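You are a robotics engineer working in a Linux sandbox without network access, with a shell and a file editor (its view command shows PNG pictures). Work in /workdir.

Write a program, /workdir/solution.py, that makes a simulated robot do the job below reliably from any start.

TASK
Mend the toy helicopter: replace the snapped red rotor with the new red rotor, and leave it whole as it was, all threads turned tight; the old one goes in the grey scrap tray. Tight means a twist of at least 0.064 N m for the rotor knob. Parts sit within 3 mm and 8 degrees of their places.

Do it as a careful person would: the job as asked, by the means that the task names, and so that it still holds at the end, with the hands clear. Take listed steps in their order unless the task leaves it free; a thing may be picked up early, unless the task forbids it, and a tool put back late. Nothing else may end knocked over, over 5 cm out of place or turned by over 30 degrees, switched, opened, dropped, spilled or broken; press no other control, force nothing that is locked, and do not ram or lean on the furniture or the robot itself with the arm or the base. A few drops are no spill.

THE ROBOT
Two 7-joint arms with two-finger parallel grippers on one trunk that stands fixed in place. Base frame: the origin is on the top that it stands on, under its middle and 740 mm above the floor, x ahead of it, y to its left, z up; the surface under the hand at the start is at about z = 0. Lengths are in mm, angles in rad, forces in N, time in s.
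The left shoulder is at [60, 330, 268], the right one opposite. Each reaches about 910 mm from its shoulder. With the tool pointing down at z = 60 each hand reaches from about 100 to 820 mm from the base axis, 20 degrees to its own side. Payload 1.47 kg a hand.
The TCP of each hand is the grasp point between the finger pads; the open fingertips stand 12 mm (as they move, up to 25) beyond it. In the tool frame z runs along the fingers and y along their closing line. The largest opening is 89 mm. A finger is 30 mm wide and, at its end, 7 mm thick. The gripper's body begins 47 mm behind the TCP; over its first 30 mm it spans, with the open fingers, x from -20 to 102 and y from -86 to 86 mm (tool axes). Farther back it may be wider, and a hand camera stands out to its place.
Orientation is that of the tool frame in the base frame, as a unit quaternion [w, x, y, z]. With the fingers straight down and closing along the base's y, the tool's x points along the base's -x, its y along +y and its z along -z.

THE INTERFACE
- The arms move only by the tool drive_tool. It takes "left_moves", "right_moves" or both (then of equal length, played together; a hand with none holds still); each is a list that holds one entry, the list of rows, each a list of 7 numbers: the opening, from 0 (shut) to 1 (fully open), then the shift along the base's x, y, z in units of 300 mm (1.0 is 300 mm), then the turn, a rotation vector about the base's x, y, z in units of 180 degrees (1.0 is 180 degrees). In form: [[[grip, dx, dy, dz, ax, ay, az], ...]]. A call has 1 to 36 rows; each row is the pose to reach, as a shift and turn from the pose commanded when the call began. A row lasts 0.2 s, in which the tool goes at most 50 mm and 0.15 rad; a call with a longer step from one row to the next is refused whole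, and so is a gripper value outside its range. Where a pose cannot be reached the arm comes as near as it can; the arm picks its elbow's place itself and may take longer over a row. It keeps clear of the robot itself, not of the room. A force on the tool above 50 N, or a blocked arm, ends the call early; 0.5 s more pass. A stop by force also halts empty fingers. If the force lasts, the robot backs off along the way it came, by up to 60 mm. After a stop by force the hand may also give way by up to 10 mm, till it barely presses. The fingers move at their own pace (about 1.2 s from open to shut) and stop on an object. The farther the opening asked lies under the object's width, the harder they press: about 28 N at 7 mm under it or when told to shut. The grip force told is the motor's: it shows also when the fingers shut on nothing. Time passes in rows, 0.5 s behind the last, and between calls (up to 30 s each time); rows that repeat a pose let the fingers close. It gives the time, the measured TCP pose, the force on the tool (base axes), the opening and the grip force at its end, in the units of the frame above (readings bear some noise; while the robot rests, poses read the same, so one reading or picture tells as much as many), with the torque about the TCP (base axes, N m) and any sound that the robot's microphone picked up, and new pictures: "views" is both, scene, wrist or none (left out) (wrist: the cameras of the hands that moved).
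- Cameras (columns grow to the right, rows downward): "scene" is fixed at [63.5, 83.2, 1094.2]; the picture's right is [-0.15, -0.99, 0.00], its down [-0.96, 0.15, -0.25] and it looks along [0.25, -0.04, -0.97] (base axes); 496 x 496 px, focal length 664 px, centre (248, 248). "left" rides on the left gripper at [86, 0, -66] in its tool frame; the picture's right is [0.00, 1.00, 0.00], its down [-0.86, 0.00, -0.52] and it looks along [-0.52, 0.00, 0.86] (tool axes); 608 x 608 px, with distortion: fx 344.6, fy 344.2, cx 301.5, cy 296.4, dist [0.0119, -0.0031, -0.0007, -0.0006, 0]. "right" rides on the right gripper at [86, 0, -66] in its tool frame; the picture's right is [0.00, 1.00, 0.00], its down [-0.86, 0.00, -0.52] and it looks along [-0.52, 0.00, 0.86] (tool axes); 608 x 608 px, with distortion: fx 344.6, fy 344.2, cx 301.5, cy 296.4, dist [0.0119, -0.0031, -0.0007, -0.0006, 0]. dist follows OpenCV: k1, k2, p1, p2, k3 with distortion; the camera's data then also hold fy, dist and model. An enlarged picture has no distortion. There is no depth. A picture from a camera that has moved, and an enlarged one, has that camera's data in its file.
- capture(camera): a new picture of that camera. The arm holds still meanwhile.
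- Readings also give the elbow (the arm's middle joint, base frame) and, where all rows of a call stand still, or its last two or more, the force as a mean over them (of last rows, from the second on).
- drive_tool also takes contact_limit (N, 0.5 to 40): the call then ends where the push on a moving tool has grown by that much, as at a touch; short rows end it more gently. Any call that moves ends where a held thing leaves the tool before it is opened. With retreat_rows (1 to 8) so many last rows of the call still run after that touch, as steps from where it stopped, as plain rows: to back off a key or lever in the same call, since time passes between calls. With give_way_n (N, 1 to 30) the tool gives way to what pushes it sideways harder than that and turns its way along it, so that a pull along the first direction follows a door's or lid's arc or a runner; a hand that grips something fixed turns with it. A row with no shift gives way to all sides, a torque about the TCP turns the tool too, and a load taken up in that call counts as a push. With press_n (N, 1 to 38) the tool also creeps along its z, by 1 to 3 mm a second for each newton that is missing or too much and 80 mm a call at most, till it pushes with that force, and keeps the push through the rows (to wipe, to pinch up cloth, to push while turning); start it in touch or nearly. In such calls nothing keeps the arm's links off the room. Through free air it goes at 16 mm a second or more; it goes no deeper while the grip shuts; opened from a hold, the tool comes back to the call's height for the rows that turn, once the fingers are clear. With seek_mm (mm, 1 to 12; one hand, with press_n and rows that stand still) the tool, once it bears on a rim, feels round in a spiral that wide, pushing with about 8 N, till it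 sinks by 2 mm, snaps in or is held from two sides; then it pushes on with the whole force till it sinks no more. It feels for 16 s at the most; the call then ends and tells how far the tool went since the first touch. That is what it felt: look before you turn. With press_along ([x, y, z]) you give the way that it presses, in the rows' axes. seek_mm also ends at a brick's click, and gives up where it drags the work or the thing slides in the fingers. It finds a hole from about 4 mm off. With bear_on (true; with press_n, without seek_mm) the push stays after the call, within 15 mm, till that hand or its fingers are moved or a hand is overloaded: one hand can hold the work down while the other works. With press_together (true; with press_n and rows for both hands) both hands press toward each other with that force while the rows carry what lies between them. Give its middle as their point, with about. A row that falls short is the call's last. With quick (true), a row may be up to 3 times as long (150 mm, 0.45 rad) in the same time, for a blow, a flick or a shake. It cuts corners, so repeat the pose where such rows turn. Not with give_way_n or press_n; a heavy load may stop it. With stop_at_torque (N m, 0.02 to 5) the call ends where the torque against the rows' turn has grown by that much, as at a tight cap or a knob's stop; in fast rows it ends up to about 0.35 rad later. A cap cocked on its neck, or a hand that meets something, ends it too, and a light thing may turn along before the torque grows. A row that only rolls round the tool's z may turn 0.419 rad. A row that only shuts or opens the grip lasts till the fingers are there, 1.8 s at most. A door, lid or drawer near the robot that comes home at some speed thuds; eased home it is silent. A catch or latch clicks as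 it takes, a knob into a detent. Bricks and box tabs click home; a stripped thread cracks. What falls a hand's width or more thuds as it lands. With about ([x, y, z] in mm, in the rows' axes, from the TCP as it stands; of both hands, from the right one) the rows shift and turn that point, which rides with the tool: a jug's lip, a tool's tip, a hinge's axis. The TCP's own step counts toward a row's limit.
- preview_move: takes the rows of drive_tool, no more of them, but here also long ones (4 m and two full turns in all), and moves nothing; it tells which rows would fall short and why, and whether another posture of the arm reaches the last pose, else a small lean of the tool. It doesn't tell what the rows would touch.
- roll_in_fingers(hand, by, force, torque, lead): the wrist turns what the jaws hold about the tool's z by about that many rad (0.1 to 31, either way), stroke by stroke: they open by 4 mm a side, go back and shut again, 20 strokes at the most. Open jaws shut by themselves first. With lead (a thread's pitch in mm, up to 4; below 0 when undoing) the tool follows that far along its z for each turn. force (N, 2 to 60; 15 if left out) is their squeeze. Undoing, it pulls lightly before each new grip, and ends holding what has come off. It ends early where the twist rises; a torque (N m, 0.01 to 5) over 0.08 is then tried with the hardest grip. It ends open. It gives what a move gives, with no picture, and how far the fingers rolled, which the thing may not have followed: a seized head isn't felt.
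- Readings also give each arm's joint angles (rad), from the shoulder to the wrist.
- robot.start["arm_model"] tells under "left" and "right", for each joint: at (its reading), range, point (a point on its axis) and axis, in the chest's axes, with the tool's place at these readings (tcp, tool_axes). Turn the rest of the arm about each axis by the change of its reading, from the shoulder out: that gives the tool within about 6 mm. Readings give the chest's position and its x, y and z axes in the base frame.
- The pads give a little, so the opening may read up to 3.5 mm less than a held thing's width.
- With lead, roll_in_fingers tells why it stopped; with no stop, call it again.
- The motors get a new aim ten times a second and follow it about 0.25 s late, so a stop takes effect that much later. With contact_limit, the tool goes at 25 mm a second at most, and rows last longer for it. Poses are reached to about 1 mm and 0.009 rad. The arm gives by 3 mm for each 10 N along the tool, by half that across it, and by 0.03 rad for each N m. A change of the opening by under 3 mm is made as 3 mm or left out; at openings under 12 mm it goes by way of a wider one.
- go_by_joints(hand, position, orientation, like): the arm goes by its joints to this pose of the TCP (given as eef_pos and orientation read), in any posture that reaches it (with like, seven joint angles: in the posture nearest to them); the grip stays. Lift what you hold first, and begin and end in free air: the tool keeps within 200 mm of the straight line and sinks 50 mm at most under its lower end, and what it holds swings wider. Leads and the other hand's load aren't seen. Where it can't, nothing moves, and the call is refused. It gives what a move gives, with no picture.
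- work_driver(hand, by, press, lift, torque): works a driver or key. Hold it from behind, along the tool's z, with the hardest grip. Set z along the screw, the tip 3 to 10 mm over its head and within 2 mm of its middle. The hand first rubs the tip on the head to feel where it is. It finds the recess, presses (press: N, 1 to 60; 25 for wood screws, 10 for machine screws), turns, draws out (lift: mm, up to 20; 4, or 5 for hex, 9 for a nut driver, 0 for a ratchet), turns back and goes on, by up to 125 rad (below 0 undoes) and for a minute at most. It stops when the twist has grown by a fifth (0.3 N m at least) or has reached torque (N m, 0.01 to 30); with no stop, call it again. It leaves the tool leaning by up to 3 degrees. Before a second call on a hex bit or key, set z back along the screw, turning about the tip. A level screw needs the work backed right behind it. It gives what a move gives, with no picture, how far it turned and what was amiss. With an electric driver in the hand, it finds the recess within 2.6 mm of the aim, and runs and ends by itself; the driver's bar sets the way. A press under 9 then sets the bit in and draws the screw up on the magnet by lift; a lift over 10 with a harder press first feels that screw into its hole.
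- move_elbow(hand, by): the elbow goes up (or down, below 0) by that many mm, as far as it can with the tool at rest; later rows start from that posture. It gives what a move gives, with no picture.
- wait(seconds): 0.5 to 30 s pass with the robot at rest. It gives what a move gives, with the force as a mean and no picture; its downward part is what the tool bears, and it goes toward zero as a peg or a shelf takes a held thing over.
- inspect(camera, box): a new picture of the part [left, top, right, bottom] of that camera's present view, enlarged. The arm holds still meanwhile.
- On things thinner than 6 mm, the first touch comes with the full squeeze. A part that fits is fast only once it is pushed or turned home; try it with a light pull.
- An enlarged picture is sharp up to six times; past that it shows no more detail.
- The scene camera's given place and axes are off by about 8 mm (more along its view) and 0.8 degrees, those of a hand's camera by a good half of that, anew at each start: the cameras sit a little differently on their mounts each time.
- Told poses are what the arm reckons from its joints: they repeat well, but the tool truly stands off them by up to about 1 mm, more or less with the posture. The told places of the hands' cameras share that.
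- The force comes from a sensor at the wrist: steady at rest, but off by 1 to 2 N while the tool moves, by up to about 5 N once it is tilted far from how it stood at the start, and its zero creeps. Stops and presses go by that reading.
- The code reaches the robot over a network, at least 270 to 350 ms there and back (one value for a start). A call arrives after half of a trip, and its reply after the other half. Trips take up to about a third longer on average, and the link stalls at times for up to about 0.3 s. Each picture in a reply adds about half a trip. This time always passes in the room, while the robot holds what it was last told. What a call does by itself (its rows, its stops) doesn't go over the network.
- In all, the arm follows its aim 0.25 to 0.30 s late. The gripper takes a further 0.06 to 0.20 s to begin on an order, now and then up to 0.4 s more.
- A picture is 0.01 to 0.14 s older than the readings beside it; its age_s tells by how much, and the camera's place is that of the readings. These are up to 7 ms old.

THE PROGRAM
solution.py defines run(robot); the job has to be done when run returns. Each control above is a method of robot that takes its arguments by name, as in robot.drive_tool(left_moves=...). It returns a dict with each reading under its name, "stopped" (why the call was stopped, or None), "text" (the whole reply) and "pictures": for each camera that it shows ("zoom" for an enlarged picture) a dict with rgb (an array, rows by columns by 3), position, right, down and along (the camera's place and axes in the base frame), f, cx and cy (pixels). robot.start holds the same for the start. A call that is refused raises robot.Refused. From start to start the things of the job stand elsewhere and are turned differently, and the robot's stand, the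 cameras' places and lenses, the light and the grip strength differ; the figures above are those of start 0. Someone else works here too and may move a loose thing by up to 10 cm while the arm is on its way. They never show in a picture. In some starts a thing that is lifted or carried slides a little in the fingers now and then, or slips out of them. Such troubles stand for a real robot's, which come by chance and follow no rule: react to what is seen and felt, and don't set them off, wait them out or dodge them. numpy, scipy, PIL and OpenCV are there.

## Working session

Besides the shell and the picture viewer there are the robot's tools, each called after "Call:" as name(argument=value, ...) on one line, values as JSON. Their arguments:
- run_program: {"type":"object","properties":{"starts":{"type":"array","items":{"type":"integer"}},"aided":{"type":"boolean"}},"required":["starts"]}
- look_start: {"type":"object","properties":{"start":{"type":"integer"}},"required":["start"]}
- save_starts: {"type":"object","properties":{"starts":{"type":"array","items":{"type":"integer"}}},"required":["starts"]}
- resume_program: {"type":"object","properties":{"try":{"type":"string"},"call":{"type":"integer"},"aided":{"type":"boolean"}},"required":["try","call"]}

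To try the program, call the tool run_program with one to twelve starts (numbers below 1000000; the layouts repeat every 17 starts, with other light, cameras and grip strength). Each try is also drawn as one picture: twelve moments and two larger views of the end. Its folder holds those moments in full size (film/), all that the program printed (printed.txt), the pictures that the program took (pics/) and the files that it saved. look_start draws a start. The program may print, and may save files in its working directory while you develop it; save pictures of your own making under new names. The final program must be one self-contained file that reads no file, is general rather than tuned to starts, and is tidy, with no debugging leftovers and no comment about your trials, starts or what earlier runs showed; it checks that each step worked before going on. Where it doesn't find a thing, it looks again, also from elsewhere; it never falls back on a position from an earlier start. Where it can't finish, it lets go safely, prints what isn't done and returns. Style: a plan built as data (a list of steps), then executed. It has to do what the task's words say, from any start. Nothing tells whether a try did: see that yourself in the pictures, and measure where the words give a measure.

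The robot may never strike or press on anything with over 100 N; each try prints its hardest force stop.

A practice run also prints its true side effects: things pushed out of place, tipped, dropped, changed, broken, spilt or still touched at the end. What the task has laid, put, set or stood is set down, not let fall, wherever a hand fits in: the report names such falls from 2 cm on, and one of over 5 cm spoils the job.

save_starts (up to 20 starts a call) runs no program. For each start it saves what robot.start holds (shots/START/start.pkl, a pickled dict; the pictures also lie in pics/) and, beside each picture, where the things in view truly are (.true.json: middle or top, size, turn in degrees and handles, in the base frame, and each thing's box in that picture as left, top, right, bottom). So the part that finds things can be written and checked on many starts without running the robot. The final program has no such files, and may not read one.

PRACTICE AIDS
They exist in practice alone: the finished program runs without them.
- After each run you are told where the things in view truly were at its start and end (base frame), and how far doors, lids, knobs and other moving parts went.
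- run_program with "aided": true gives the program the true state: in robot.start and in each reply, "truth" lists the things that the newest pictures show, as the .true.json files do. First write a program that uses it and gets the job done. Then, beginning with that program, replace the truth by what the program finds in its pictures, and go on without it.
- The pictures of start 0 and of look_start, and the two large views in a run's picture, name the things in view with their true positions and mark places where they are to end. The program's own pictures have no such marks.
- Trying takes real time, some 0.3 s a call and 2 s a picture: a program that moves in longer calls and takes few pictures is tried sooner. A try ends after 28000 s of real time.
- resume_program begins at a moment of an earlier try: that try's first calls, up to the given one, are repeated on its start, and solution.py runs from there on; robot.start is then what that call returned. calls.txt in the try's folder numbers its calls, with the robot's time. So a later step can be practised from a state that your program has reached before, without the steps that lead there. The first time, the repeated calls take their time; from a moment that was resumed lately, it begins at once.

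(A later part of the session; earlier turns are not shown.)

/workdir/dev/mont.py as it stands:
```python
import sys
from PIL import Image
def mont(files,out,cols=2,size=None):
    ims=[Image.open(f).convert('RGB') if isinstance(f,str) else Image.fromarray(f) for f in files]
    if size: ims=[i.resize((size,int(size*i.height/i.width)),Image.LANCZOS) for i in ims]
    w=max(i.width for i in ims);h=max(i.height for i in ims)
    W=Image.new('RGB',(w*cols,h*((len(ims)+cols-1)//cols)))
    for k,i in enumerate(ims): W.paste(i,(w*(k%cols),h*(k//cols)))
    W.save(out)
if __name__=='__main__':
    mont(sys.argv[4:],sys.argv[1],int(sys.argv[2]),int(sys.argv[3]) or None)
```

View /tmp/a.png

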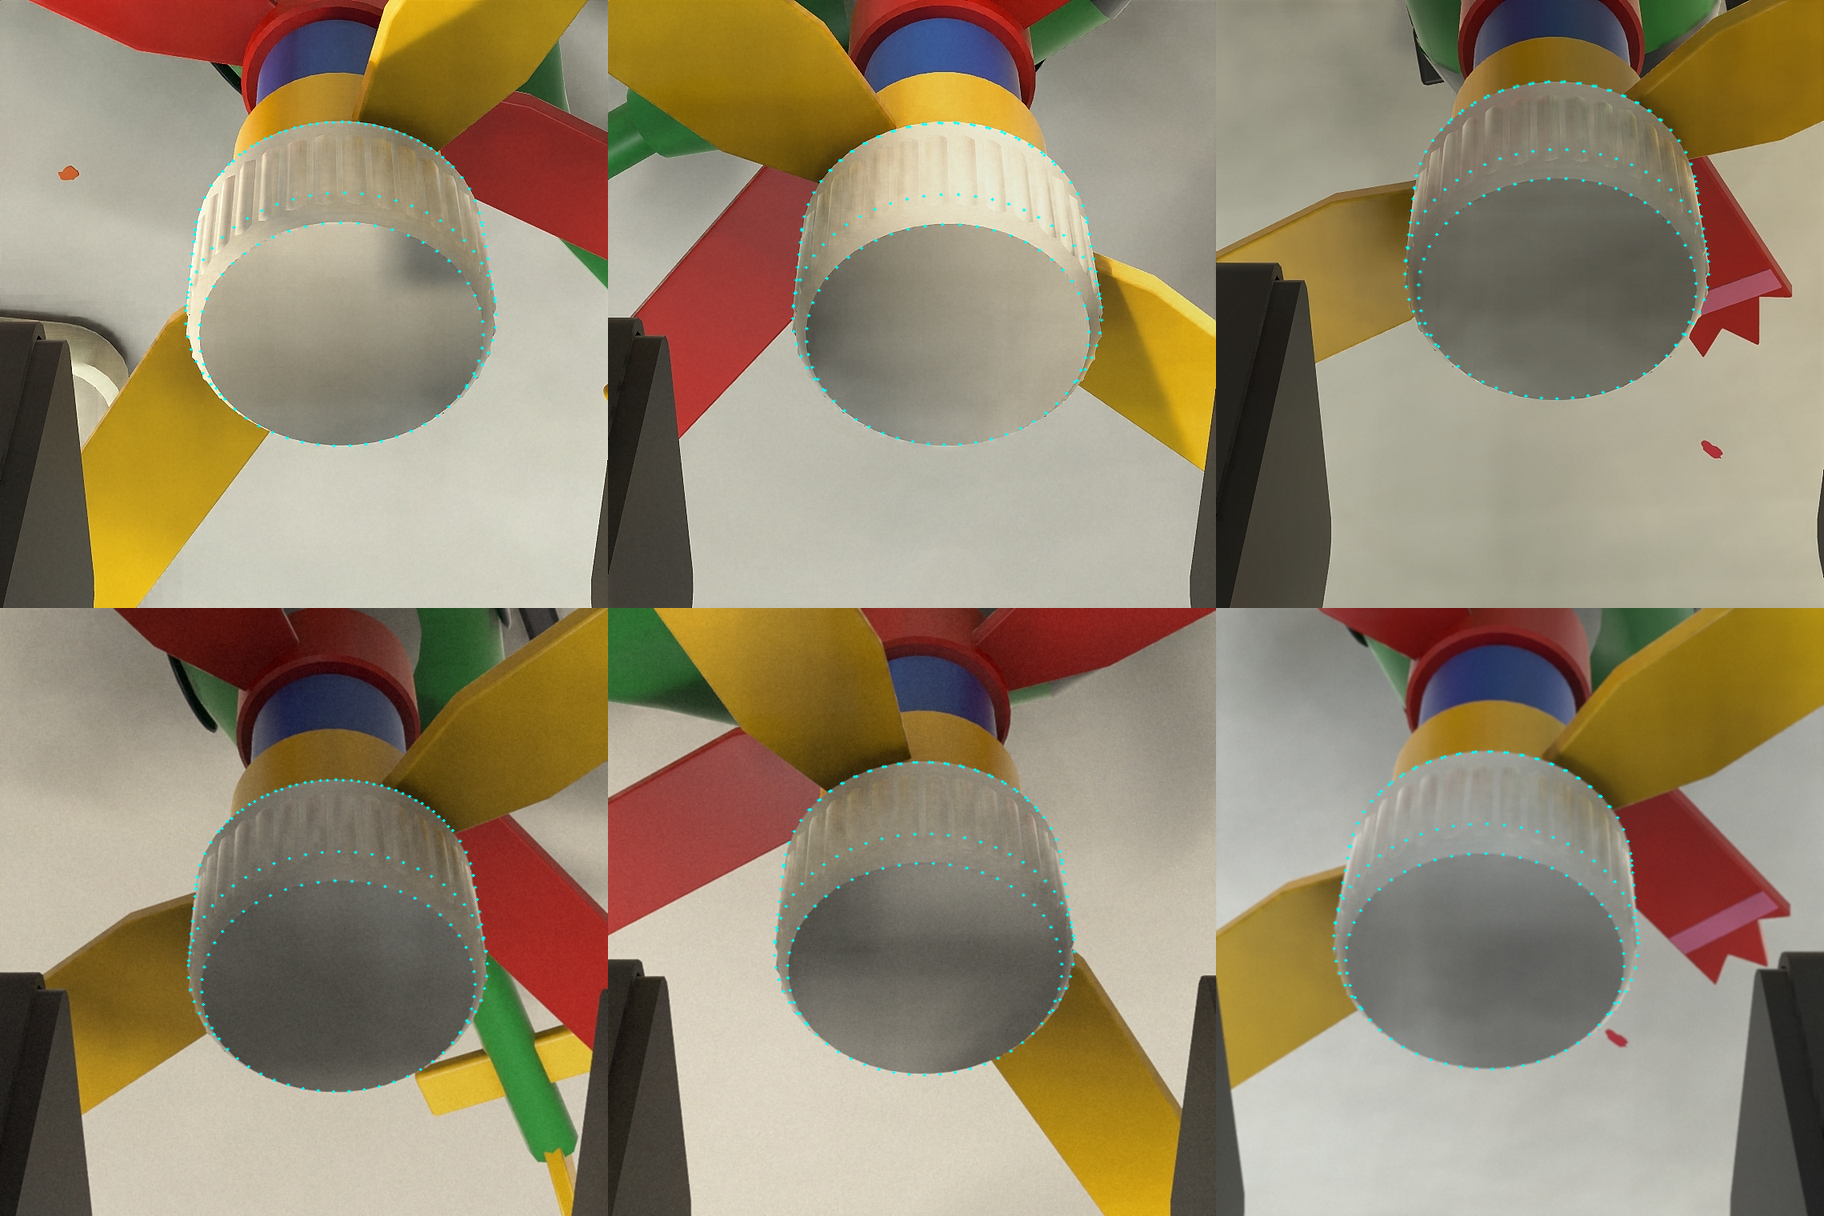

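```bash
cd /workdir/dev; cat mk.sh; ls . src; cat src/10_head.py src/20_vision.py
```

```text
#!/bin/bash
cd /workdir/dev; cat src/*.py > sol.py
.:
a1.py
a2.py
a3.py
a4.py
a5.py
base.py
cams.py
e1.py
e2.py
e3.py
e4.py
e5.py
e6.py
e7.py
lg.py
log.py
mk.sh
mont.py
sol.py
src
t1.py
t2.py
t2b.py
t2c.py
t3.py
v1.py
v2.py
v3.py
v4.py
v5.py
v6.py
vis.py

src:
10_head.py
20_vision.py
30_shapes.py
40_outline.py
"""Mend the toy helicopter: swap the snapped red rotor for the new one.

Lengths are in mm, angles in rad, forces in N and torques in N m, all in the base frame.
The place of a part is the middle of its underside.
"""
import math
from dataclasses import dataclass, field

import cv2
import numpy as np
from scipy.optimize import least_squares, minimize
from scipy.spatial.transform import Rotation

deg = math.radians
UP = np.array([0.0, 0.0, 1.0])


class Trouble(Exception):
    """A step has not worked."""


def wrap(angle, period=2 * math.pi):
    return (angle + period / 2) % period - period / 2


def heading(angle):
    return np.array([math.cos(angle), math.sin(angle), 0.0])


def at_height(point, z):
    return np.array([point[0], point[1], z], float)


def apart(a, b):
    """Distance as seen from above."""
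    return math.hypot(a[0] - b[0], a[1] - b[1])


def turned(yaw, pitch=0.0):
    return Rotation.from_euler("ZY", [yaw, pitch]).as_matrix()


def ramp(value, low, high):
    return np.clip((value - low) / (high - low), 0, 1)


# ---------------------------------------------------------------- the toy

def bush(radius, height):
    """Half section, as (radius, height) corners, of a ring with chamfered edges."""
    return [(radius - 0.6, 0), (radius, 0.6), (radius, height - 0.6), (radius - 0.6, height),
            (4.3, height), (3.5, height - 0.8), (3.5, 0)]


HUB = bush(11, 14)
SPACER = bush(9, 16)
KNOB = [(0, 0), (14.1, 0), (14.1, 13), (12.8, 15), (0, 15)]
MAST_TIP = 121.2
MAST = [(0, 66), (3, 66), (3, MAST_TIP - 1), (2, MAST_TIP), (0, MAST_TIP)]
BOSS = [(0, 58), (12.5, 58), (10, 66), (0, 66)]
BLADE_HEIGHT = 7


# ---------------------------------------------------------------- pictures

def sample(image, uv):
    """The image's values at the pixel positions uv; zero outside of it."""
    flat = np.ascontiguousarray(uv, np.float32).reshape(-1, 2)
    padded = np.vstack([flat, np.zeros((-len(flat) % 1024, 2), np.float32)])
    values = cv2.remap(image, padded.reshape(-1, 1024, 2), None, cv2.INTER_LINEAR)
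    return values.reshape(len(padded), -1)[:len(flat)].reshape(uv.shape[:-1] + image.shape[2:])


class Camera:
    """A camera as told, corrected by its mount error (shift and turn in its own axes)."""

    def __init__(self, data, mount):
        told = np.column_stack([data["right"], data["down"], data["along"]])
        told = Rotation.from_matrix(told).as_matrix()
        self.data = data
        self.eye = np.asarray(data["position"], float) + told @ mount[:3]
        self.axes = told @ Rotation.from_rotvec(mount[3:]).as_matrix()
        self.focal = np.array([data["f"], data.get("fy", data["f"])])
        self.centre = np.array([data["cx"], data["cy"]]) - 0.5
        self.distortion = np.asarray(data.get("dist", np.zeros(5)), float)

    def project(self, points):
        local = (np.asarray(points, float) - self.eye) @ self.axes
        depth = np.maximum(local[..., 2], 1.0)
        x, y = np.clip(local[..., 0] / depth, -2, 2), np.clip(local[..., 1] / depth, -2, 2)
        if self.distortion.any():
            k1, k2, p1, p2, k3 = self.distortion
            r2 = x * x + y * y
            radial = 1 + r2 * (k1 + r2 * (k2 + r2 * k3))
            x, y = (x * radial + 2 * p1 * x * y + p2 * (r2 + 2 * x * x),
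                    y * radial + p1 * (r2 + 2 * y * y) + 2 * p2 * x * y)
        return np.stack([x, y], -1) * self.focal + self.centre

    def pixels_per_mm(self, point):
        return self.focal[0] / max((point - self.eye) @ self.axes[:, 2], 1.0)

    def slide(self, point, z):
        """The point at height z that is seen in the same pixel."""
        return self.eye + (point - self.eye) * (z - self.eye[2]) / (point[2] - self.eye[2])


class View(Camera):
    """A picture with its camera. Works on log brightness, so that shade matters little."""

    def __init__(self, picture, mount):
        super().__init__(picture, mount)
        self.log = np.log(picture["rgb"].astype(np.float32) + 14)
        self.cache = {}

    def slopes(self, sigma):
        sigma = round(max(sigma, 0.8), 1)
        if sigma not in self.cache:
            smooth = cv2.GaussianBlur(self.log, (0, 0), sigma)
            self.cache[sigma] = [cv2.Sobel(smooth, cv2.CV_32F, dx, 1 - dx, ksize=1) * sigma * 1.25
                                 for dx in (1, 0)]
        return self.cache[sigma]

    def balanced(self):
        """Log red, green and blue with the colour cast taken out."""
        smooth = cv2.GaussianBlur(self.log, (0, 0), 0.7)
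        tint = (smooth - smooth[..., 1:2])[::4, ::4].reshape(-1, 3)
        pale = tint[abs(tint).max(1) < 0.35]
        cast = np.median(pale, 0) if len(pale) > 500 else np.zeros(3, np.float32)
        return np.moveaxis(smooth - cast, 2, 0)

    def colour(self, name):
        """How surely each pixel has that colour ("rim" is a dark line), from 0 to 1."""
        if name not in self.cache:
            r, g, b = self.balanced()
            grey = (r + g + b) / 3
            closed = cv2.morphologyEx(grey, cv2.MORPH_CLOSE, np.ones((17, 17), np.uint8))
            self.cache.update(
                red=ramp(r - g, 0.12, 0.4) * ramp(r - g - (g - b), 0.0, 0.2),
                yellow=ramp(g - b, 0.22, 0.45) * ramp(g - b - abs(r - g), 0.0, 0.2),
                green=ramp(g - np.maximum(r, b), 0.08, 0.3),
                blue=ramp(b - np.maximum(r, g), 0.12, 0.4),
                rim=ramp(closed - grey, 0.04, 0.25))
        return self.cache[name]

    def shows(self, points):
        """Which points lie in the part of a full picture that the fingers leave free."""
        rows, columns = self.log.shape[:2]
        u, v = np.moveaxis(self.project(points), -1, 0)
        return (u > 2) & (u < columns - 3) & (v > 2) & (v < 0.6 * rows)


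def grid(half, step):
    ticks = np.arange(-half, half + step / 2, step)
    x, y = np.meshgrid(ticks, ticks)
    return np.stack([x, y, 0 * x], -1)
```

```bash
cd /workdir/dev; cat src/30_shapes.py src/40_outline.py
```

```text
# ---------------------------------------------------------------- shapes seen from afar

class Strip:
    """A level strip of one colour, as weighted points that set it off against its flanks."""

    def __init__(self, colour, start, end, half_width, z):
        start, end = np.array([*start, z], float), np.array([*end, z], float)
        length = np.linalg.norm(end - start)
        along, across = np.meshgrid(np.linspace(0, 1, int(length / 2) + 1), np.linspace(-2, 2, 17))
        side = np.cross(UP, end - start) / length * half_width
        core, flanks = np.exp(-(across / 0.7) ** 2), abs(across) >= 1.5
        self.colour, self.z = colour, z
        self.points = (start + along[..., None] * (end - start) + across[..., None] * side).reshape(-1, 3)
        self.weights = (core / core.sum() - flanks / flanks.sum()).ravel()

    def match(self, view, place, yaw):
        uv = view.project(place + self.points @ turned(yaw).T)
        return float(sample(view.colour(self.colour), uv) @ self.weights)

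    def kernel(self, yaw, step, size):
        cells = np.rint(self.points @ turned(yaw).T / step).astype(int) + size
        kernel = np.zeros((2 * size + 1, 2 * size + 1), np.float32)
        np.add.at(kernel, (cells[:, 1], cells[:, 0]), self.weights)
        return kernel


def blade(colour, side):
    return [Strip(colour, (20 * side, 0), (40 * side, 0), 9.5, BLADE_HEIGHT),
            Strip(colour, (40 * side, 0), (70 * side, 0), 9.5, BLADE_HEIGHT),
            Strip(colour, (82 * side, -4), (82 * side, 4), 4, BLADE_HEIGHT)]


WHOLE_RED = blade("red", 1) + blade("red", -1)
WHOLE_YELLOW = blade("yellow", 1) + blade("yellow", -1)
SNAPPED_RED = blade("red", 1)[:1] + blade("red", -1)
HELICOPTER = [Strip("green", (-104, 0), (-52, 0), 4.5, 50), Strip("green", (-38, 0), (-22, 0), 15, 46),
              Strip("yellow", (-89, 7), (-89, 15), 5, 50), Strip("yellow", (-89, -7), (-89, -15), 5, 50)]
TRAY = ([Strip("rim", (-100, y), (100, y), 6, 14) for y in (-67, 67)]
        + [Strip("rim", (x, -50), (x, 50), 6, 14) for x in (-117, 117)])


def blend(scores):
    """All strips of a shape should match; the worst counts most."""
    return 0.35 * np.min(scores, 0) + 0.65 * np.mean(scores, 0)


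def match(view, shape, place, yaw):
    return blend([strip.match(view, place, yaw) for strip in shape])


def refine(view, shape, place, yaw, slack=4.0):
    """The best place, yaw and score near the given ones; the place may give by about slack."""
    def cost(change):
        shifted = place + slack * np.array([change[0], change[1], 0])
        return 0.01 * (change[0] ** 2 + change[1] ** 2) - match(view, shape, shifted, yaw + change[2])

    simplex = np.vstack([np.zeros(3), np.diag([0.5, 0.5, deg(2)])])
    x, y, turn = minimize(cost, np.zeros(3), method="Nelder-Mead",
                          options=dict(initial_simplex=simplex, xatol=2e-3, fatol=1e-4)).x
    place = place + slack * np.array([x, y, 0])
    return place, yaw + turn, match(view, shape, place, yaw + turn)


def find_yaw(view, shape, place):
    """The yaw and score of a shape whose place is known."""
    yaw = max(np.arange(0, 2 * math.pi, deg(2)), key=lambda a: match(view, shape, place, a))
    return refine(view, shape, place, yaw, slack=0.7)[1:]


def find_shape(view, shape, middle, reach, allowed=None):
    """The best place, yaw and score of a shape within reach of middle and at its height."""
    step = 3.0
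    size = int(max(np.linalg.norm(strip.points[:, :2], axis=1).max() for strip in shape) / step) + 2
    area = middle + grid(step * (math.ceil(reach / step) + size), step)
    sigma = max(0.4 * step * view.pixels_per_mm(middle), 0.5)
    maps = [sample(cv2.GaussianBlur(view.colour(strip.colour), (0, 0), min(sigma, 3)),
                   view.project(area + strip.z * UP)) for strip in shape]
    usable = np.linalg.norm(area - middle, axis=-1) <= reach
    if allowed is not None:
        usable &= allowed(area)
    best, place, yaw = -2.0, middle, 0.0
    for angle in np.arange(0, 2 * math.pi, deg(4)):
        scores = [cv2.filter2D(image, -1, strip.kernel(angle, step, size), borderType=cv2.BORDER_CONSTANT)
                  for image, strip in zip(maps, shape)]
        score = np.where(usable, blend(scores), -1)
        cell = np.unravel_index(score.argmax(), score.shape)
        if score[cell] > best:
            best, place, yaw = score[cell], area[cell], angle
    return refine(view, shape, place, yaw)


# ---------------------------------------------------------------- round parts seen from near

def inside(section, r, z):
    result = np.zeros(r.shape, bool)
    for (r0, z0), (r1, z1) in zip(section, section[1:] + section[:1]):
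        if z0 != z1:
            result ^= ((z0 > z) != (z1 > z)) & (r + 0.03 < r0 + (z - z0) * (r1 - r0) / (z1 - z0))
    return result


@dataclass
class Body:
    """Solids of revolution about one axis, with blades (yaw, height) that may hide them."""
    sections: list
    blades: list = field(default_factory=list)

    def edges(self, eye, spacing):
        """Points and directions of the edges that show from eye, all in the body's own frame."""
        points, directions = [], []
        toward, reach = math.atan2(eye[1], eye[0]), math.hypot(eye[0], eye[1])
        for section in self.sections:
            for r, z in section:
                a = np.linspace(0, 2 * math.pi, int(2 * math.pi * r / spacing), endpoint=False)
                points.append(np.column_stack([r * np.cos(a), r * np.sin(a), 0 * a + z]))
                directions.append(np.column_stack([-np.sin(a), np.cos(a), 0 * a]))
            for (r0, z0), (r1, z1) in zip(section, section[1:]):
                if 0 < r0 == r1 < reach and z1 > z0:
                    z = np.linspace(z0, z1, int(min(z1 - z0, 16) / spacing))
                    for side in (-1, 1):
                        points.append(r0 * heading(toward + side * math.acos(r0 / reach)) + z[:, None] * UP)
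                        directions.append(np.tile(UP, (len(z), 1)))
        points, directions = np.vstack(points), np.vstack(directions)
        rays = (eye - points) / np.linalg.norm(eye - points, axis=1, keepdims=True)
        probes = points[:, None] + rays[:, None] * (0.3 + 0.04 * np.arange(45)[:, None] ** 2)
        r, z = np.hypot(probes[..., 0], probes[..., 1]), probes[..., 2]
        hidden = np.any([inside(section, r, z) for section in self.sections], 0)
        for yaw, height in self.blades:
            along, across = abs(probes @ heading(yaw)), abs(probes @ heading(yaw + math.pi / 2))
            hidden |= (r > 10.4) & (along < 86) & (across < np.minimum(0.4 * along + 1, 10)) & (abs(z - height) < 3)
        keep = ~hidden.any(1)
        return points[keep], directions[keep]

    def outline(self, view, place, attitude, spacing):
        points, directions = self.edges((view.eye - place) @ attitude, spacing)
        return points @ attitude.T, directions @ attitude.T


def support(view, outline, places, blur):
    """How well the picture's edges follow the outline at each of the places, up to 1."""
    points, directions = outline
    middle = places.mean(0)
    way = view.project(middle + points + 0.1 * directions) - view.project(middle + points)
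    du, dv = (way / (np.linalg.norm(way, axis=1, keepdims=True) + 1e-9)).astype(np.float32).T[..., None]
    uv = view.project(places[:, None] + points)
    gu, gv = (sample(slope, uv) for slope in view.slopes(blur * view.pixels_per_mm(middle)))
    across = np.sqrt(((gu * dv - gv * du) ** 2).mean(-1))
    along = np.sqrt(((gu * du + gv * dv) ** 2).mean(-1))
    return (across / (across + 0.08) - along / (along + 0.08)).mean(1)


def fit(view, body, guess, reach, depth=0.0, attitude=np.eye(3)):
    """The place and support of a body within reach of guess, and within depth along the view."""
    place = np.array(guess, float)
    for half, step, blur, spacing in ((reach, 0.8, 0.55, 1.8), (1.5, 0.25, 0.22, 1.0), (0.3, 0.075, 0.12, 0.6)):
        outline = body.outline(view, place, attitude, spacing)
        ray = place + outline[0].mean(0) - view.eye
        levels = np.linspace(-depth, depth, 2 * min(math.ceil(depth / (4 * step)), 4) + 1)
        layers = [place + level * ray / np.linalg.norm(ray) + grid(half, step).reshape(-1, 3) for level in levels]
        scores = np.concatenate([support(view, outline, layer, blur) for layer in layers])
        place = np.vstack(layers)[scores.argmax()]
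        depth = min(depth, 6 * step)
    return place, scores.max()


def solve_mount(sightings, height):
    """Mount error of a camera and the place of a point of known height, from (picture, place) pairs."""
    local = []
    for picture, place in sightings:
        told = Camera(picture, np.zeros(6))
        local.append((place - told.eye) @ told.axes)

    def misfit(values):
        mount, point = values[:6], np.array([values[6], values[7], height])
        errors = []
        for (picture, _), seen in zip(sightings, local):
            camera, distance = Camera(picture, mount), np.linalg.norm(seen)
            error = seen - (point - camera.eye) @ camera.axes
            doubt = max(1.0, (distance / 130) ** 3)
            errors.append(error - seen * (error @ seen) / distance ** 2 * (1 - 1 / doubt))
        return np.concatenate([np.ravel(errors) / 0.3, mount[:3] / 6, mount[3:] / 0.01])

    values = least_squares(misfit, [0] * 6 + list(sightings[0][1][:2])).x
    return values[:6], at_height(values[6:], height), 0.3 * abs(misfit(values)[:-6]).max()
```

```bash
cd /workdir/dev; cat a1.py log.py lg.py; echo ------; cat a5.py
```

```text
import math
import numpy as np
import cv2
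from scipy.spatial.transform import Rotation as Rot
D = math.radians
def wrap(a): return (a + math.pi) % (2 * math.pi) - math.pi
def frame(yaw, lean=0.0):
    x = np.array([math.cos(yaw), math.sin(yaw), 0.0]); z = np.array([0, 0, -1.0])
    return np.column_stack([x, np.cross(z, x), z]) @ Rot.from_rotvec([0, lean, 0]).as_matrix()
class Arm:
    def __init__(s, robot, hand):
        s.robot, s.hand = robot, hand
        s.reading = robot.start
        s.shoulder = np.array(robot.start['arm_model'][hand]['point'][0][:2])
        s.p, s.R, s.opening, s.n = s.pos(), s.rot(), 88.8, 1
        j7 = s.get('joint angles')[6] * (1 if hand == 'left' else -1)
        guess = s.bearing(s.p) + j7
        s.yaw = guess + wrap(math.atan2(s.R[1, 0], s.R[0, 0]) - guess); s.lean = 0.0
    def get(s, k): return s.reading[f'{s.hand}_{k}']
    def pos(s): return np.array(s.get('eef_pos'), float)
    def rot(s):
        w, x, y, z = s.get('orientation'); return Rot.from_quat([x, y, z, w]).as_matrix()
    def bearing(s, p): return math.atan2(p[1] - s.shoulder[1], p[0] - s.shoulder[0])
    def play(s, poses, free=True, **k):
        rows = [[float(v) for v in (min(1, g / 88.8), *((p - s.p) / 300), *(Rot.from_matrix(frame(y, l) @ s.R.T).as_rotvec() / math.pi))] for p, y, l, g in poses]
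        s.reading = s.robot.drive_tool(**{s.hand + '_moves': [rows]}, **k)
        p, s.yaw, s.lean, s.opening = poses[-1]; s.p = np.array(p, float); s.R = frame(s.yaw, s.lean)
        err = s.pos() - s.p
        if s.reading['stopped'] or (free and np.linalg.norm(err) > 2.5):
            print('!!! off', np.round(err, 1), s.reading['text'].replace('\n', ' | ')[-400:], s.get('joint angles'))
        elif free:
            s.n = min(s.n + 1, 8); s.p = s.p + err / s.n
    def go(s, p=None, yaw=None, lean=None, opening=None, step=45, hold=0, free=True):
        p = s.p if p is None else np.array(p, float)
        yaw = s.yaw if yaw is None else s.bearing(p) + wrap(yaw - s.bearing(p))
        lean = s.lean if lean is None else lean
        g = s.opening if opening is None else opening
        n = max(1, math.ceil(np.linalg.norm(p - s.p) / step), math.ceil(math.hypot(yaw - s.yaw, lean - s.lean) / 0.14))
        poses = [(s.p + (p - s.p) * i / n, s.yaw + (yaw - s.yaw) * i / n, s.lean + (lean - s.lean) * i / n, g) for i in range(1, n + 1)]
        poses += [poses[-1]] * hold
        for i in range(0, len(poses), 36): s.play(poses[i:i + 36], free)
    def show(s, tag):
        print(tag, 't', s.reading['time'], s.get('eef_pos'), 'cmd', np.round(s.p, 1), 'yaw %.0f' % math.degrees(s.yaw), 'F', s.get('ft_force'), 'T', s.get('ft_torque'), 'w', s.get('grip_width'), s.get('gripper_force'), [l for l in s.reading['text'].split('\n') if not l.startswith(('left', 'right', 'chest', 'time'))])
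def project(pic, P):
    d = np.asarray(P, float) - pic['position']; z = d @ pic['along']
    return np.array([pic['cx'] + pic['f'] * (d @ pic['right']) / z, pic['cy'] + pic['f'] * (d @ pic['down']) / z])
def run(robot):
    T = {}
    def upd(r):
        for t in r['truth']: T[t['name']] = t
    def tr(*names): print('    ', [(n, T[n]['centre'], T[n]['yaw'], T[n]['tilt']) for n in names if n in T])
    def look(arm, tag, P=None, half=100):
        robot.tag = tag
        r = robot.capture(camera=arm.hand); upd(r)
        if P is not None:
            u, v = project(r['pictures'][arm.hand], P)
            robot.inspect(camera=arm.hand, box=[int(u - half), int(v - half), int(u + half), int(v + half)])
        robot.tag = ''
    upd(robot.start)
    R, L = Arm(robot, 'right'), Arm(robot, 'left')
    L.go([L.p[0], L.p[1], 350]); L.go([340, 440, 350], yaw=D(0)); look(L, 'lsurvey')
    R.go([R.p[0], R.p[1], 350]); R.go([230, -60, 350], yaw=D(0)); look(R, 'survey')
    N = np.array(T['new red rotor']['centre']) + [0, 0, 7]
    for k, (yaw, z, dx) in enumerate([(0, 180, 0), (0, 60, 0), (-90, 60, 0), (90, 60, 0), (160, 60, 0), (90, 60, -80)]):
        R.go(N + [dx * math.cos(D(yaw)), dx * math.sin(D(yaw)), z], yaw=D(yaw), opening=88.8 if k < 4 else 45); look(R, 'cal', N, 60)
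    R.go(R.p + [0, 0, 130])
    K = np.array(T['rotor knob']['centre'])
    R.go([K[0], K[1], 210], yaw=R.bearing(K), opening=42); look(R, 'knob_far', K)
    K = np.array(T['rotor knob']['centre'])
    a0, span = R.bearing(K) - D(135), D(260)
    z = 138.0
    R.go([K[0], K[1], z + 10], yaw=a0)
    for k in range(16):
        p = np.array([K[0], K[1], z]); dz = np.array([0, 0, 12.0 if k == 0 else 4.0])
        R.go(p); 
        R.go(opening=0); z0 = R.pos()[2]
        n = 12
        R.play([(p - dz * i / 3, a0, 0, 0) for i in (1, 2, 3)] + [(p - dz, a0 + span * i / n, 0, 0) for i in range(1, n + 1)], free=False); R.show('turned')
        z += 0.72
        p = np.array([K[0], K[1], z])
        R.play([(p - dz * .5, a0 + span, 0, 0), (p, a0 + span, 0, 0), (p + [0, 0, 4], a0 + span, 0, 0), (p + [0, 0, 4], a0 + span, 0, 0), (p + [0, 0, 4], a0 + span, 0, 0)], free=False); R.show('lifted')
        look(R, 'lifted'); tr('toy helicopter', 'rotor knob', 'yellow rotor')
        if T['toy helicopter']['centre'][2] < 62.5 and T['rotor knob']['centre'][2] > 119 + (z - 138) + 1.6: break
        R.play([(p, a0 + span, 0, 0)] * 2 + [(p, a0 + span, 0, 42)] + [(p, a0 + span * (1 - i / n), 0, 42) for i in range(1, n + 1)])
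        K = np.array(T['rotor knob']['centre'])
    R.go(R.p + [0, 0, 30]); look(R, 'knob_up', [K[0], K[1], 135], 100)

# ---- development logging ----
import pickle as _pk
class _Log:
    def __init__(s, robot):
        s._r = robot; s.start = robot.start; s.Refused = robot.Refused; s.items = [('start', {}, s._slim(robot.start), '')]; s.tag = ''
    def _slim(s, r):
        r = dict(r)
        r['pictures'] = {c: {**{k: v for k, v in p.items() if k != 'rgb'}, 'png': cv2.imencode('.png', p['rgb'])[1].tobytes()} for c, p in r.get('pictures', {}).items()}
        return r
    def __getattr__(s, name):
        f = getattr(s._r, name)
        def g(**k):
            r = f(**k); s.items.append((name, k, s._slim(r), s.tag)); return r
        return g
    def save(s):
        _pk.dump(s.items, open('log.pkl', 'wb'))
_run = run
def run(robot):
    lg = _Log(robot)
    try: _run(lg)
    finally: lg.save()
import pickle,numpy as np,cv2,glob,sys
from scipy.spatial.transform import Rotation as Rot
sys.path.insert(0,'/workdir/dev')
from mont import mont
np.set_printoptions(suppress=True,precision=3,linewidth=200)
def load(run,start='*'):
    d=glob.glob(f'/workdir/runs/{run:03d}_start{start}')[0]
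    L=pickle.load(open(d+'/log.pkl','rb'))
    for name,k,r,tag in L:
        for c,p in r['pictures'].items():
            p['rgb']=cv2.imdecode(np.frombuffer(p.pop('png'),np.uint8),1)
    return L
def pics(L,tag=None):
    out=[];last=None
    for i,(name,k,r,t) in enumerate(L):
        if 'right_eef_pos' in r: last=r
        for c,p in r['pictures'].items():
            if name!='start' and (tag is None or t==tag): out.append(dict(p,cam=c,hand=k.get('camera'),tag=t,i=i,reading=last,truth={x['name']:x for x in r.get('truth',[])}))
    return out
------
import math
import numpy as np
import cv2
from scipy.spatial.transform import Rotation as Rot
D = math.radians
def wrap(a): return (a + math.pi) % (2 * math.pi) - math.pi
def frame(yaw, lean=0.0):
    x = np.array([math.cos(yaw), math.sin(yaw), 0.0]); z = np.array([0, 0, -1.0])
    return np.column_stack([x, np.cross(z, x), z]) @ Rot.from_rotvec([0, lean, 0]).as_matrix()
class Arm:
    def __init__(s, robot, hand):
        s.robot, s.hand = robot, hand
        s.reading = robot.start
        s.shoulder = np.array(robot.start['arm_model'][hand]['point'][0][:2])
        s.p, s.R, s.opening, s.n = s.pos(), s.rot(), 88.8, 1
        j7 = s.get('joint angles')[6] * (1 if hand == 'left' else -1)
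        guess = s.bearing(s.p) + j7
        s.yaw = guess + wrap(math.atan2(s.R[1, 0], s.R[0, 0]) - guess); s.lean = 0.0
    def get(s, k): return s.reading[f'{s.hand}_{k}']
    def pos(s): return np.array(s.get('eef_pos'), float)
    def rot(s):
        w, x, y, z = s.get('orientation'); return Rot.from_quat([x, y, z, w]).as_matrix()
    def bearing(s, p): return math.atan2(p[1] - s.shoulder[1], p[0] - s.shoulder[0])
    def play(s, poses, free=True, **k):
        rows = [[float(v) for v in (min(1, g / 88.8), *((p - s.p) / 300), *(Rot.from_matrix(frame(y, l) @ s.R.T).as_rotvec() / math.pi))] for p, y, l, g in poses]
        s.reading = s.robot.drive_tool(**{s.hand + '_moves': [rows]}, **k)
        p, s.yaw, s.lean, s.opening = poses[-1]; s.p = np.array(p, float); s.R = frame(s.yaw, s.lean)
        err = s.pos() - s.p
        if s.reading['stopped'] or (free and np.linalg.norm(err) > 2.5):
            print('!!! off', np.round(err, 1), s.reading['text'].replace('\n', ' | ')[-400:], s.get('joint angles'))
        elif free:
            s.n = min(s.n + 1, 8); s.p = s.p + err / s.n
    def go(s, p=None, yaw=None, lean=None, opening=None, step=45, hold=0, free=True):
        p = s.p if p is None else np.array(p, float)
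        yaw = s.yaw if yaw is None else s.bearing(p) + wrap(yaw - s.bearing(p))
        lean = s.lean if lean is None else lean
        g = s.opening if opening is None else opening
        n = max(1, math.ceil(np.linalg.norm(p - s.p) / step), math.ceil(math.hypot(yaw - s.yaw, lean - s.lean) / 0.14))
        poses = [(s.p + (p - s.p) * i / n, s.yaw + (yaw - s.yaw) * i / n, s.lean + (lean - s.lean) * i / n, g) for i in range(1, n + 1)]
        poses += [poses[-1]] * hold
        for i in range(0, len(poses), 36): s.play(poses[i:i + 36], free)
    def show(s, tag):
        print(tag, 't', s.reading['time'], s.get('eef_pos'), 'cmd', np.round(s.p, 1), 'yaw %.0f' % math.degrees(s.yaw), 'F', s.get('ft_force'), 'T', s.get('ft_torque'), 'w', s.get('grip_width'), s.get('gripper_force'), [l for l in s.reading['text'].split('\n') if not l.startswith(('left', 'right', 'chest', 'time'))])
def project(pic, P):
    d = np.asarray(P, float) - pic['position']; z = d @ pic['along']
    return np.array([pic['cx'] + pic['f'] * (d @ pic['right']) / z, pic['cy'] + pic['f'] * (d @ pic['down']) / z])
def run(robot):
    T = {}
    def upd(r):
        for t in r['truth']: T[t['name']] = t
    def tr(*names): print('    ', [(n, T[n]['centre'], T[n]['yaw'], T[n]['tilt']) for n in names if n in T])
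    def look(arm, tag, P=None, half=100):
        robot.tag = tag
        r = robot.capture(camera=arm.hand); upd(r)
        if P is not None:
            u, v = project(r['pictures'][arm.hand], P)
            robot.inspect(camera=arm.hand, box=[int(u - half), int(v - half), int(u + half), int(v + half)])
        robot.tag = ''
    upd(robot.start)
    R, L = Arm(robot, 'right'), Arm(robot, 'left')

    ALL = ('rotor knob', 'toy helicopter', 'yellow rotor', 'snapped red rotor')
    L.go([L.p[0], L.p[1], max(350, L.p[2])]); L.go([350, 420, 350], yaw=D(0)); look(L, 'survey')
    R.go([R.p[0], R.p[1], max(350, R.p[2])]); R.go([350, -280, 350], yaw=D(0)); look(R, 'survey')
    L.go([350, 180, 350]); look(L, 'survey'); L.go([330, 480, 350])
    R.go([350, -40, 350]); look(R, 'survey')
    N = np.array(T['new red rotor']['centre']) + [0, 0, 7]
    ny = D(T['new red rotor']['yaw'] + 90)
    R.go([N[0], N[1], 350], yaw=0)
    for k, (yaw, z, dx) in enumerate([(0, 170, 0), (0, 60, 0), (-90, 60, 0), (90, 60, 0), (90, 60, -60)]):
        R.go(N + [dx * math.cos(ny + D(yaw)), dx * math.sin(ny + D(yaw)), z], yaw=ny + D(yaw), opening=60); look(R, 'cal', N, 60)
        N = np.array(T['new red rotor']['centre']) + [0, 0, 7]
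    R.go([R.p[0], R.p[1], 250])
    K = np.array(T['rotor knob']['centre'])
    R.go([K[0], K[1], 250], yaw=R.bearing(K), opening=42); look(R, 'knob_far')
    K = np.array(T['rotor knob']['centre'])
    a0, span = R.bearing(K) - D(135), D(260)
    R.go([K[0], K[1], 165], yaw=a0 + span); look(R, 'knob_near', K, 70); R.show('near')
    R.go([K[0], K[1], 165], yaw=a0 + span / 2); look(R, 'knob_near', K, 70); R.show('near')
    R.go([K[0], K[1], 165], yaw=a0); look(R, 'knob_near', K, 70); R.show('near')
    K = np.array(T['rotor knob']['centre']); tr(*ALL)
    p = np.array([K[0], K[1], 139.0]); dz = np.array([0, 0, 10.0])
    R.go(p); R.go(opening=0); R.show('shut')
    R.go(p - dz, step=3, free=False, hold=2); R.show('pressed')
    for a in (5, 10, 15, 25, 40, 60):
        R.play([(p - dz, a0 + D(a), 0, 0)] * 3, free=False); R.show('loosen %d' % a)
    look(R, 'loose'); tr(*ALL)
    for a in (40, 25, 15, 5, -5, -15):
        R.play([(p - dz, a0 + D(a), 0, 0)] * 3, free=False); R.show('tighten %d' % a)
    look(R, 'tight'); tr(*ALL)
    R.go([p[0], p[1], R.pos()[2]], free=False); R.go(opening=42); R.go(p + [0, 0, 60]); look(R, 'end'); tr(*ALL)
```

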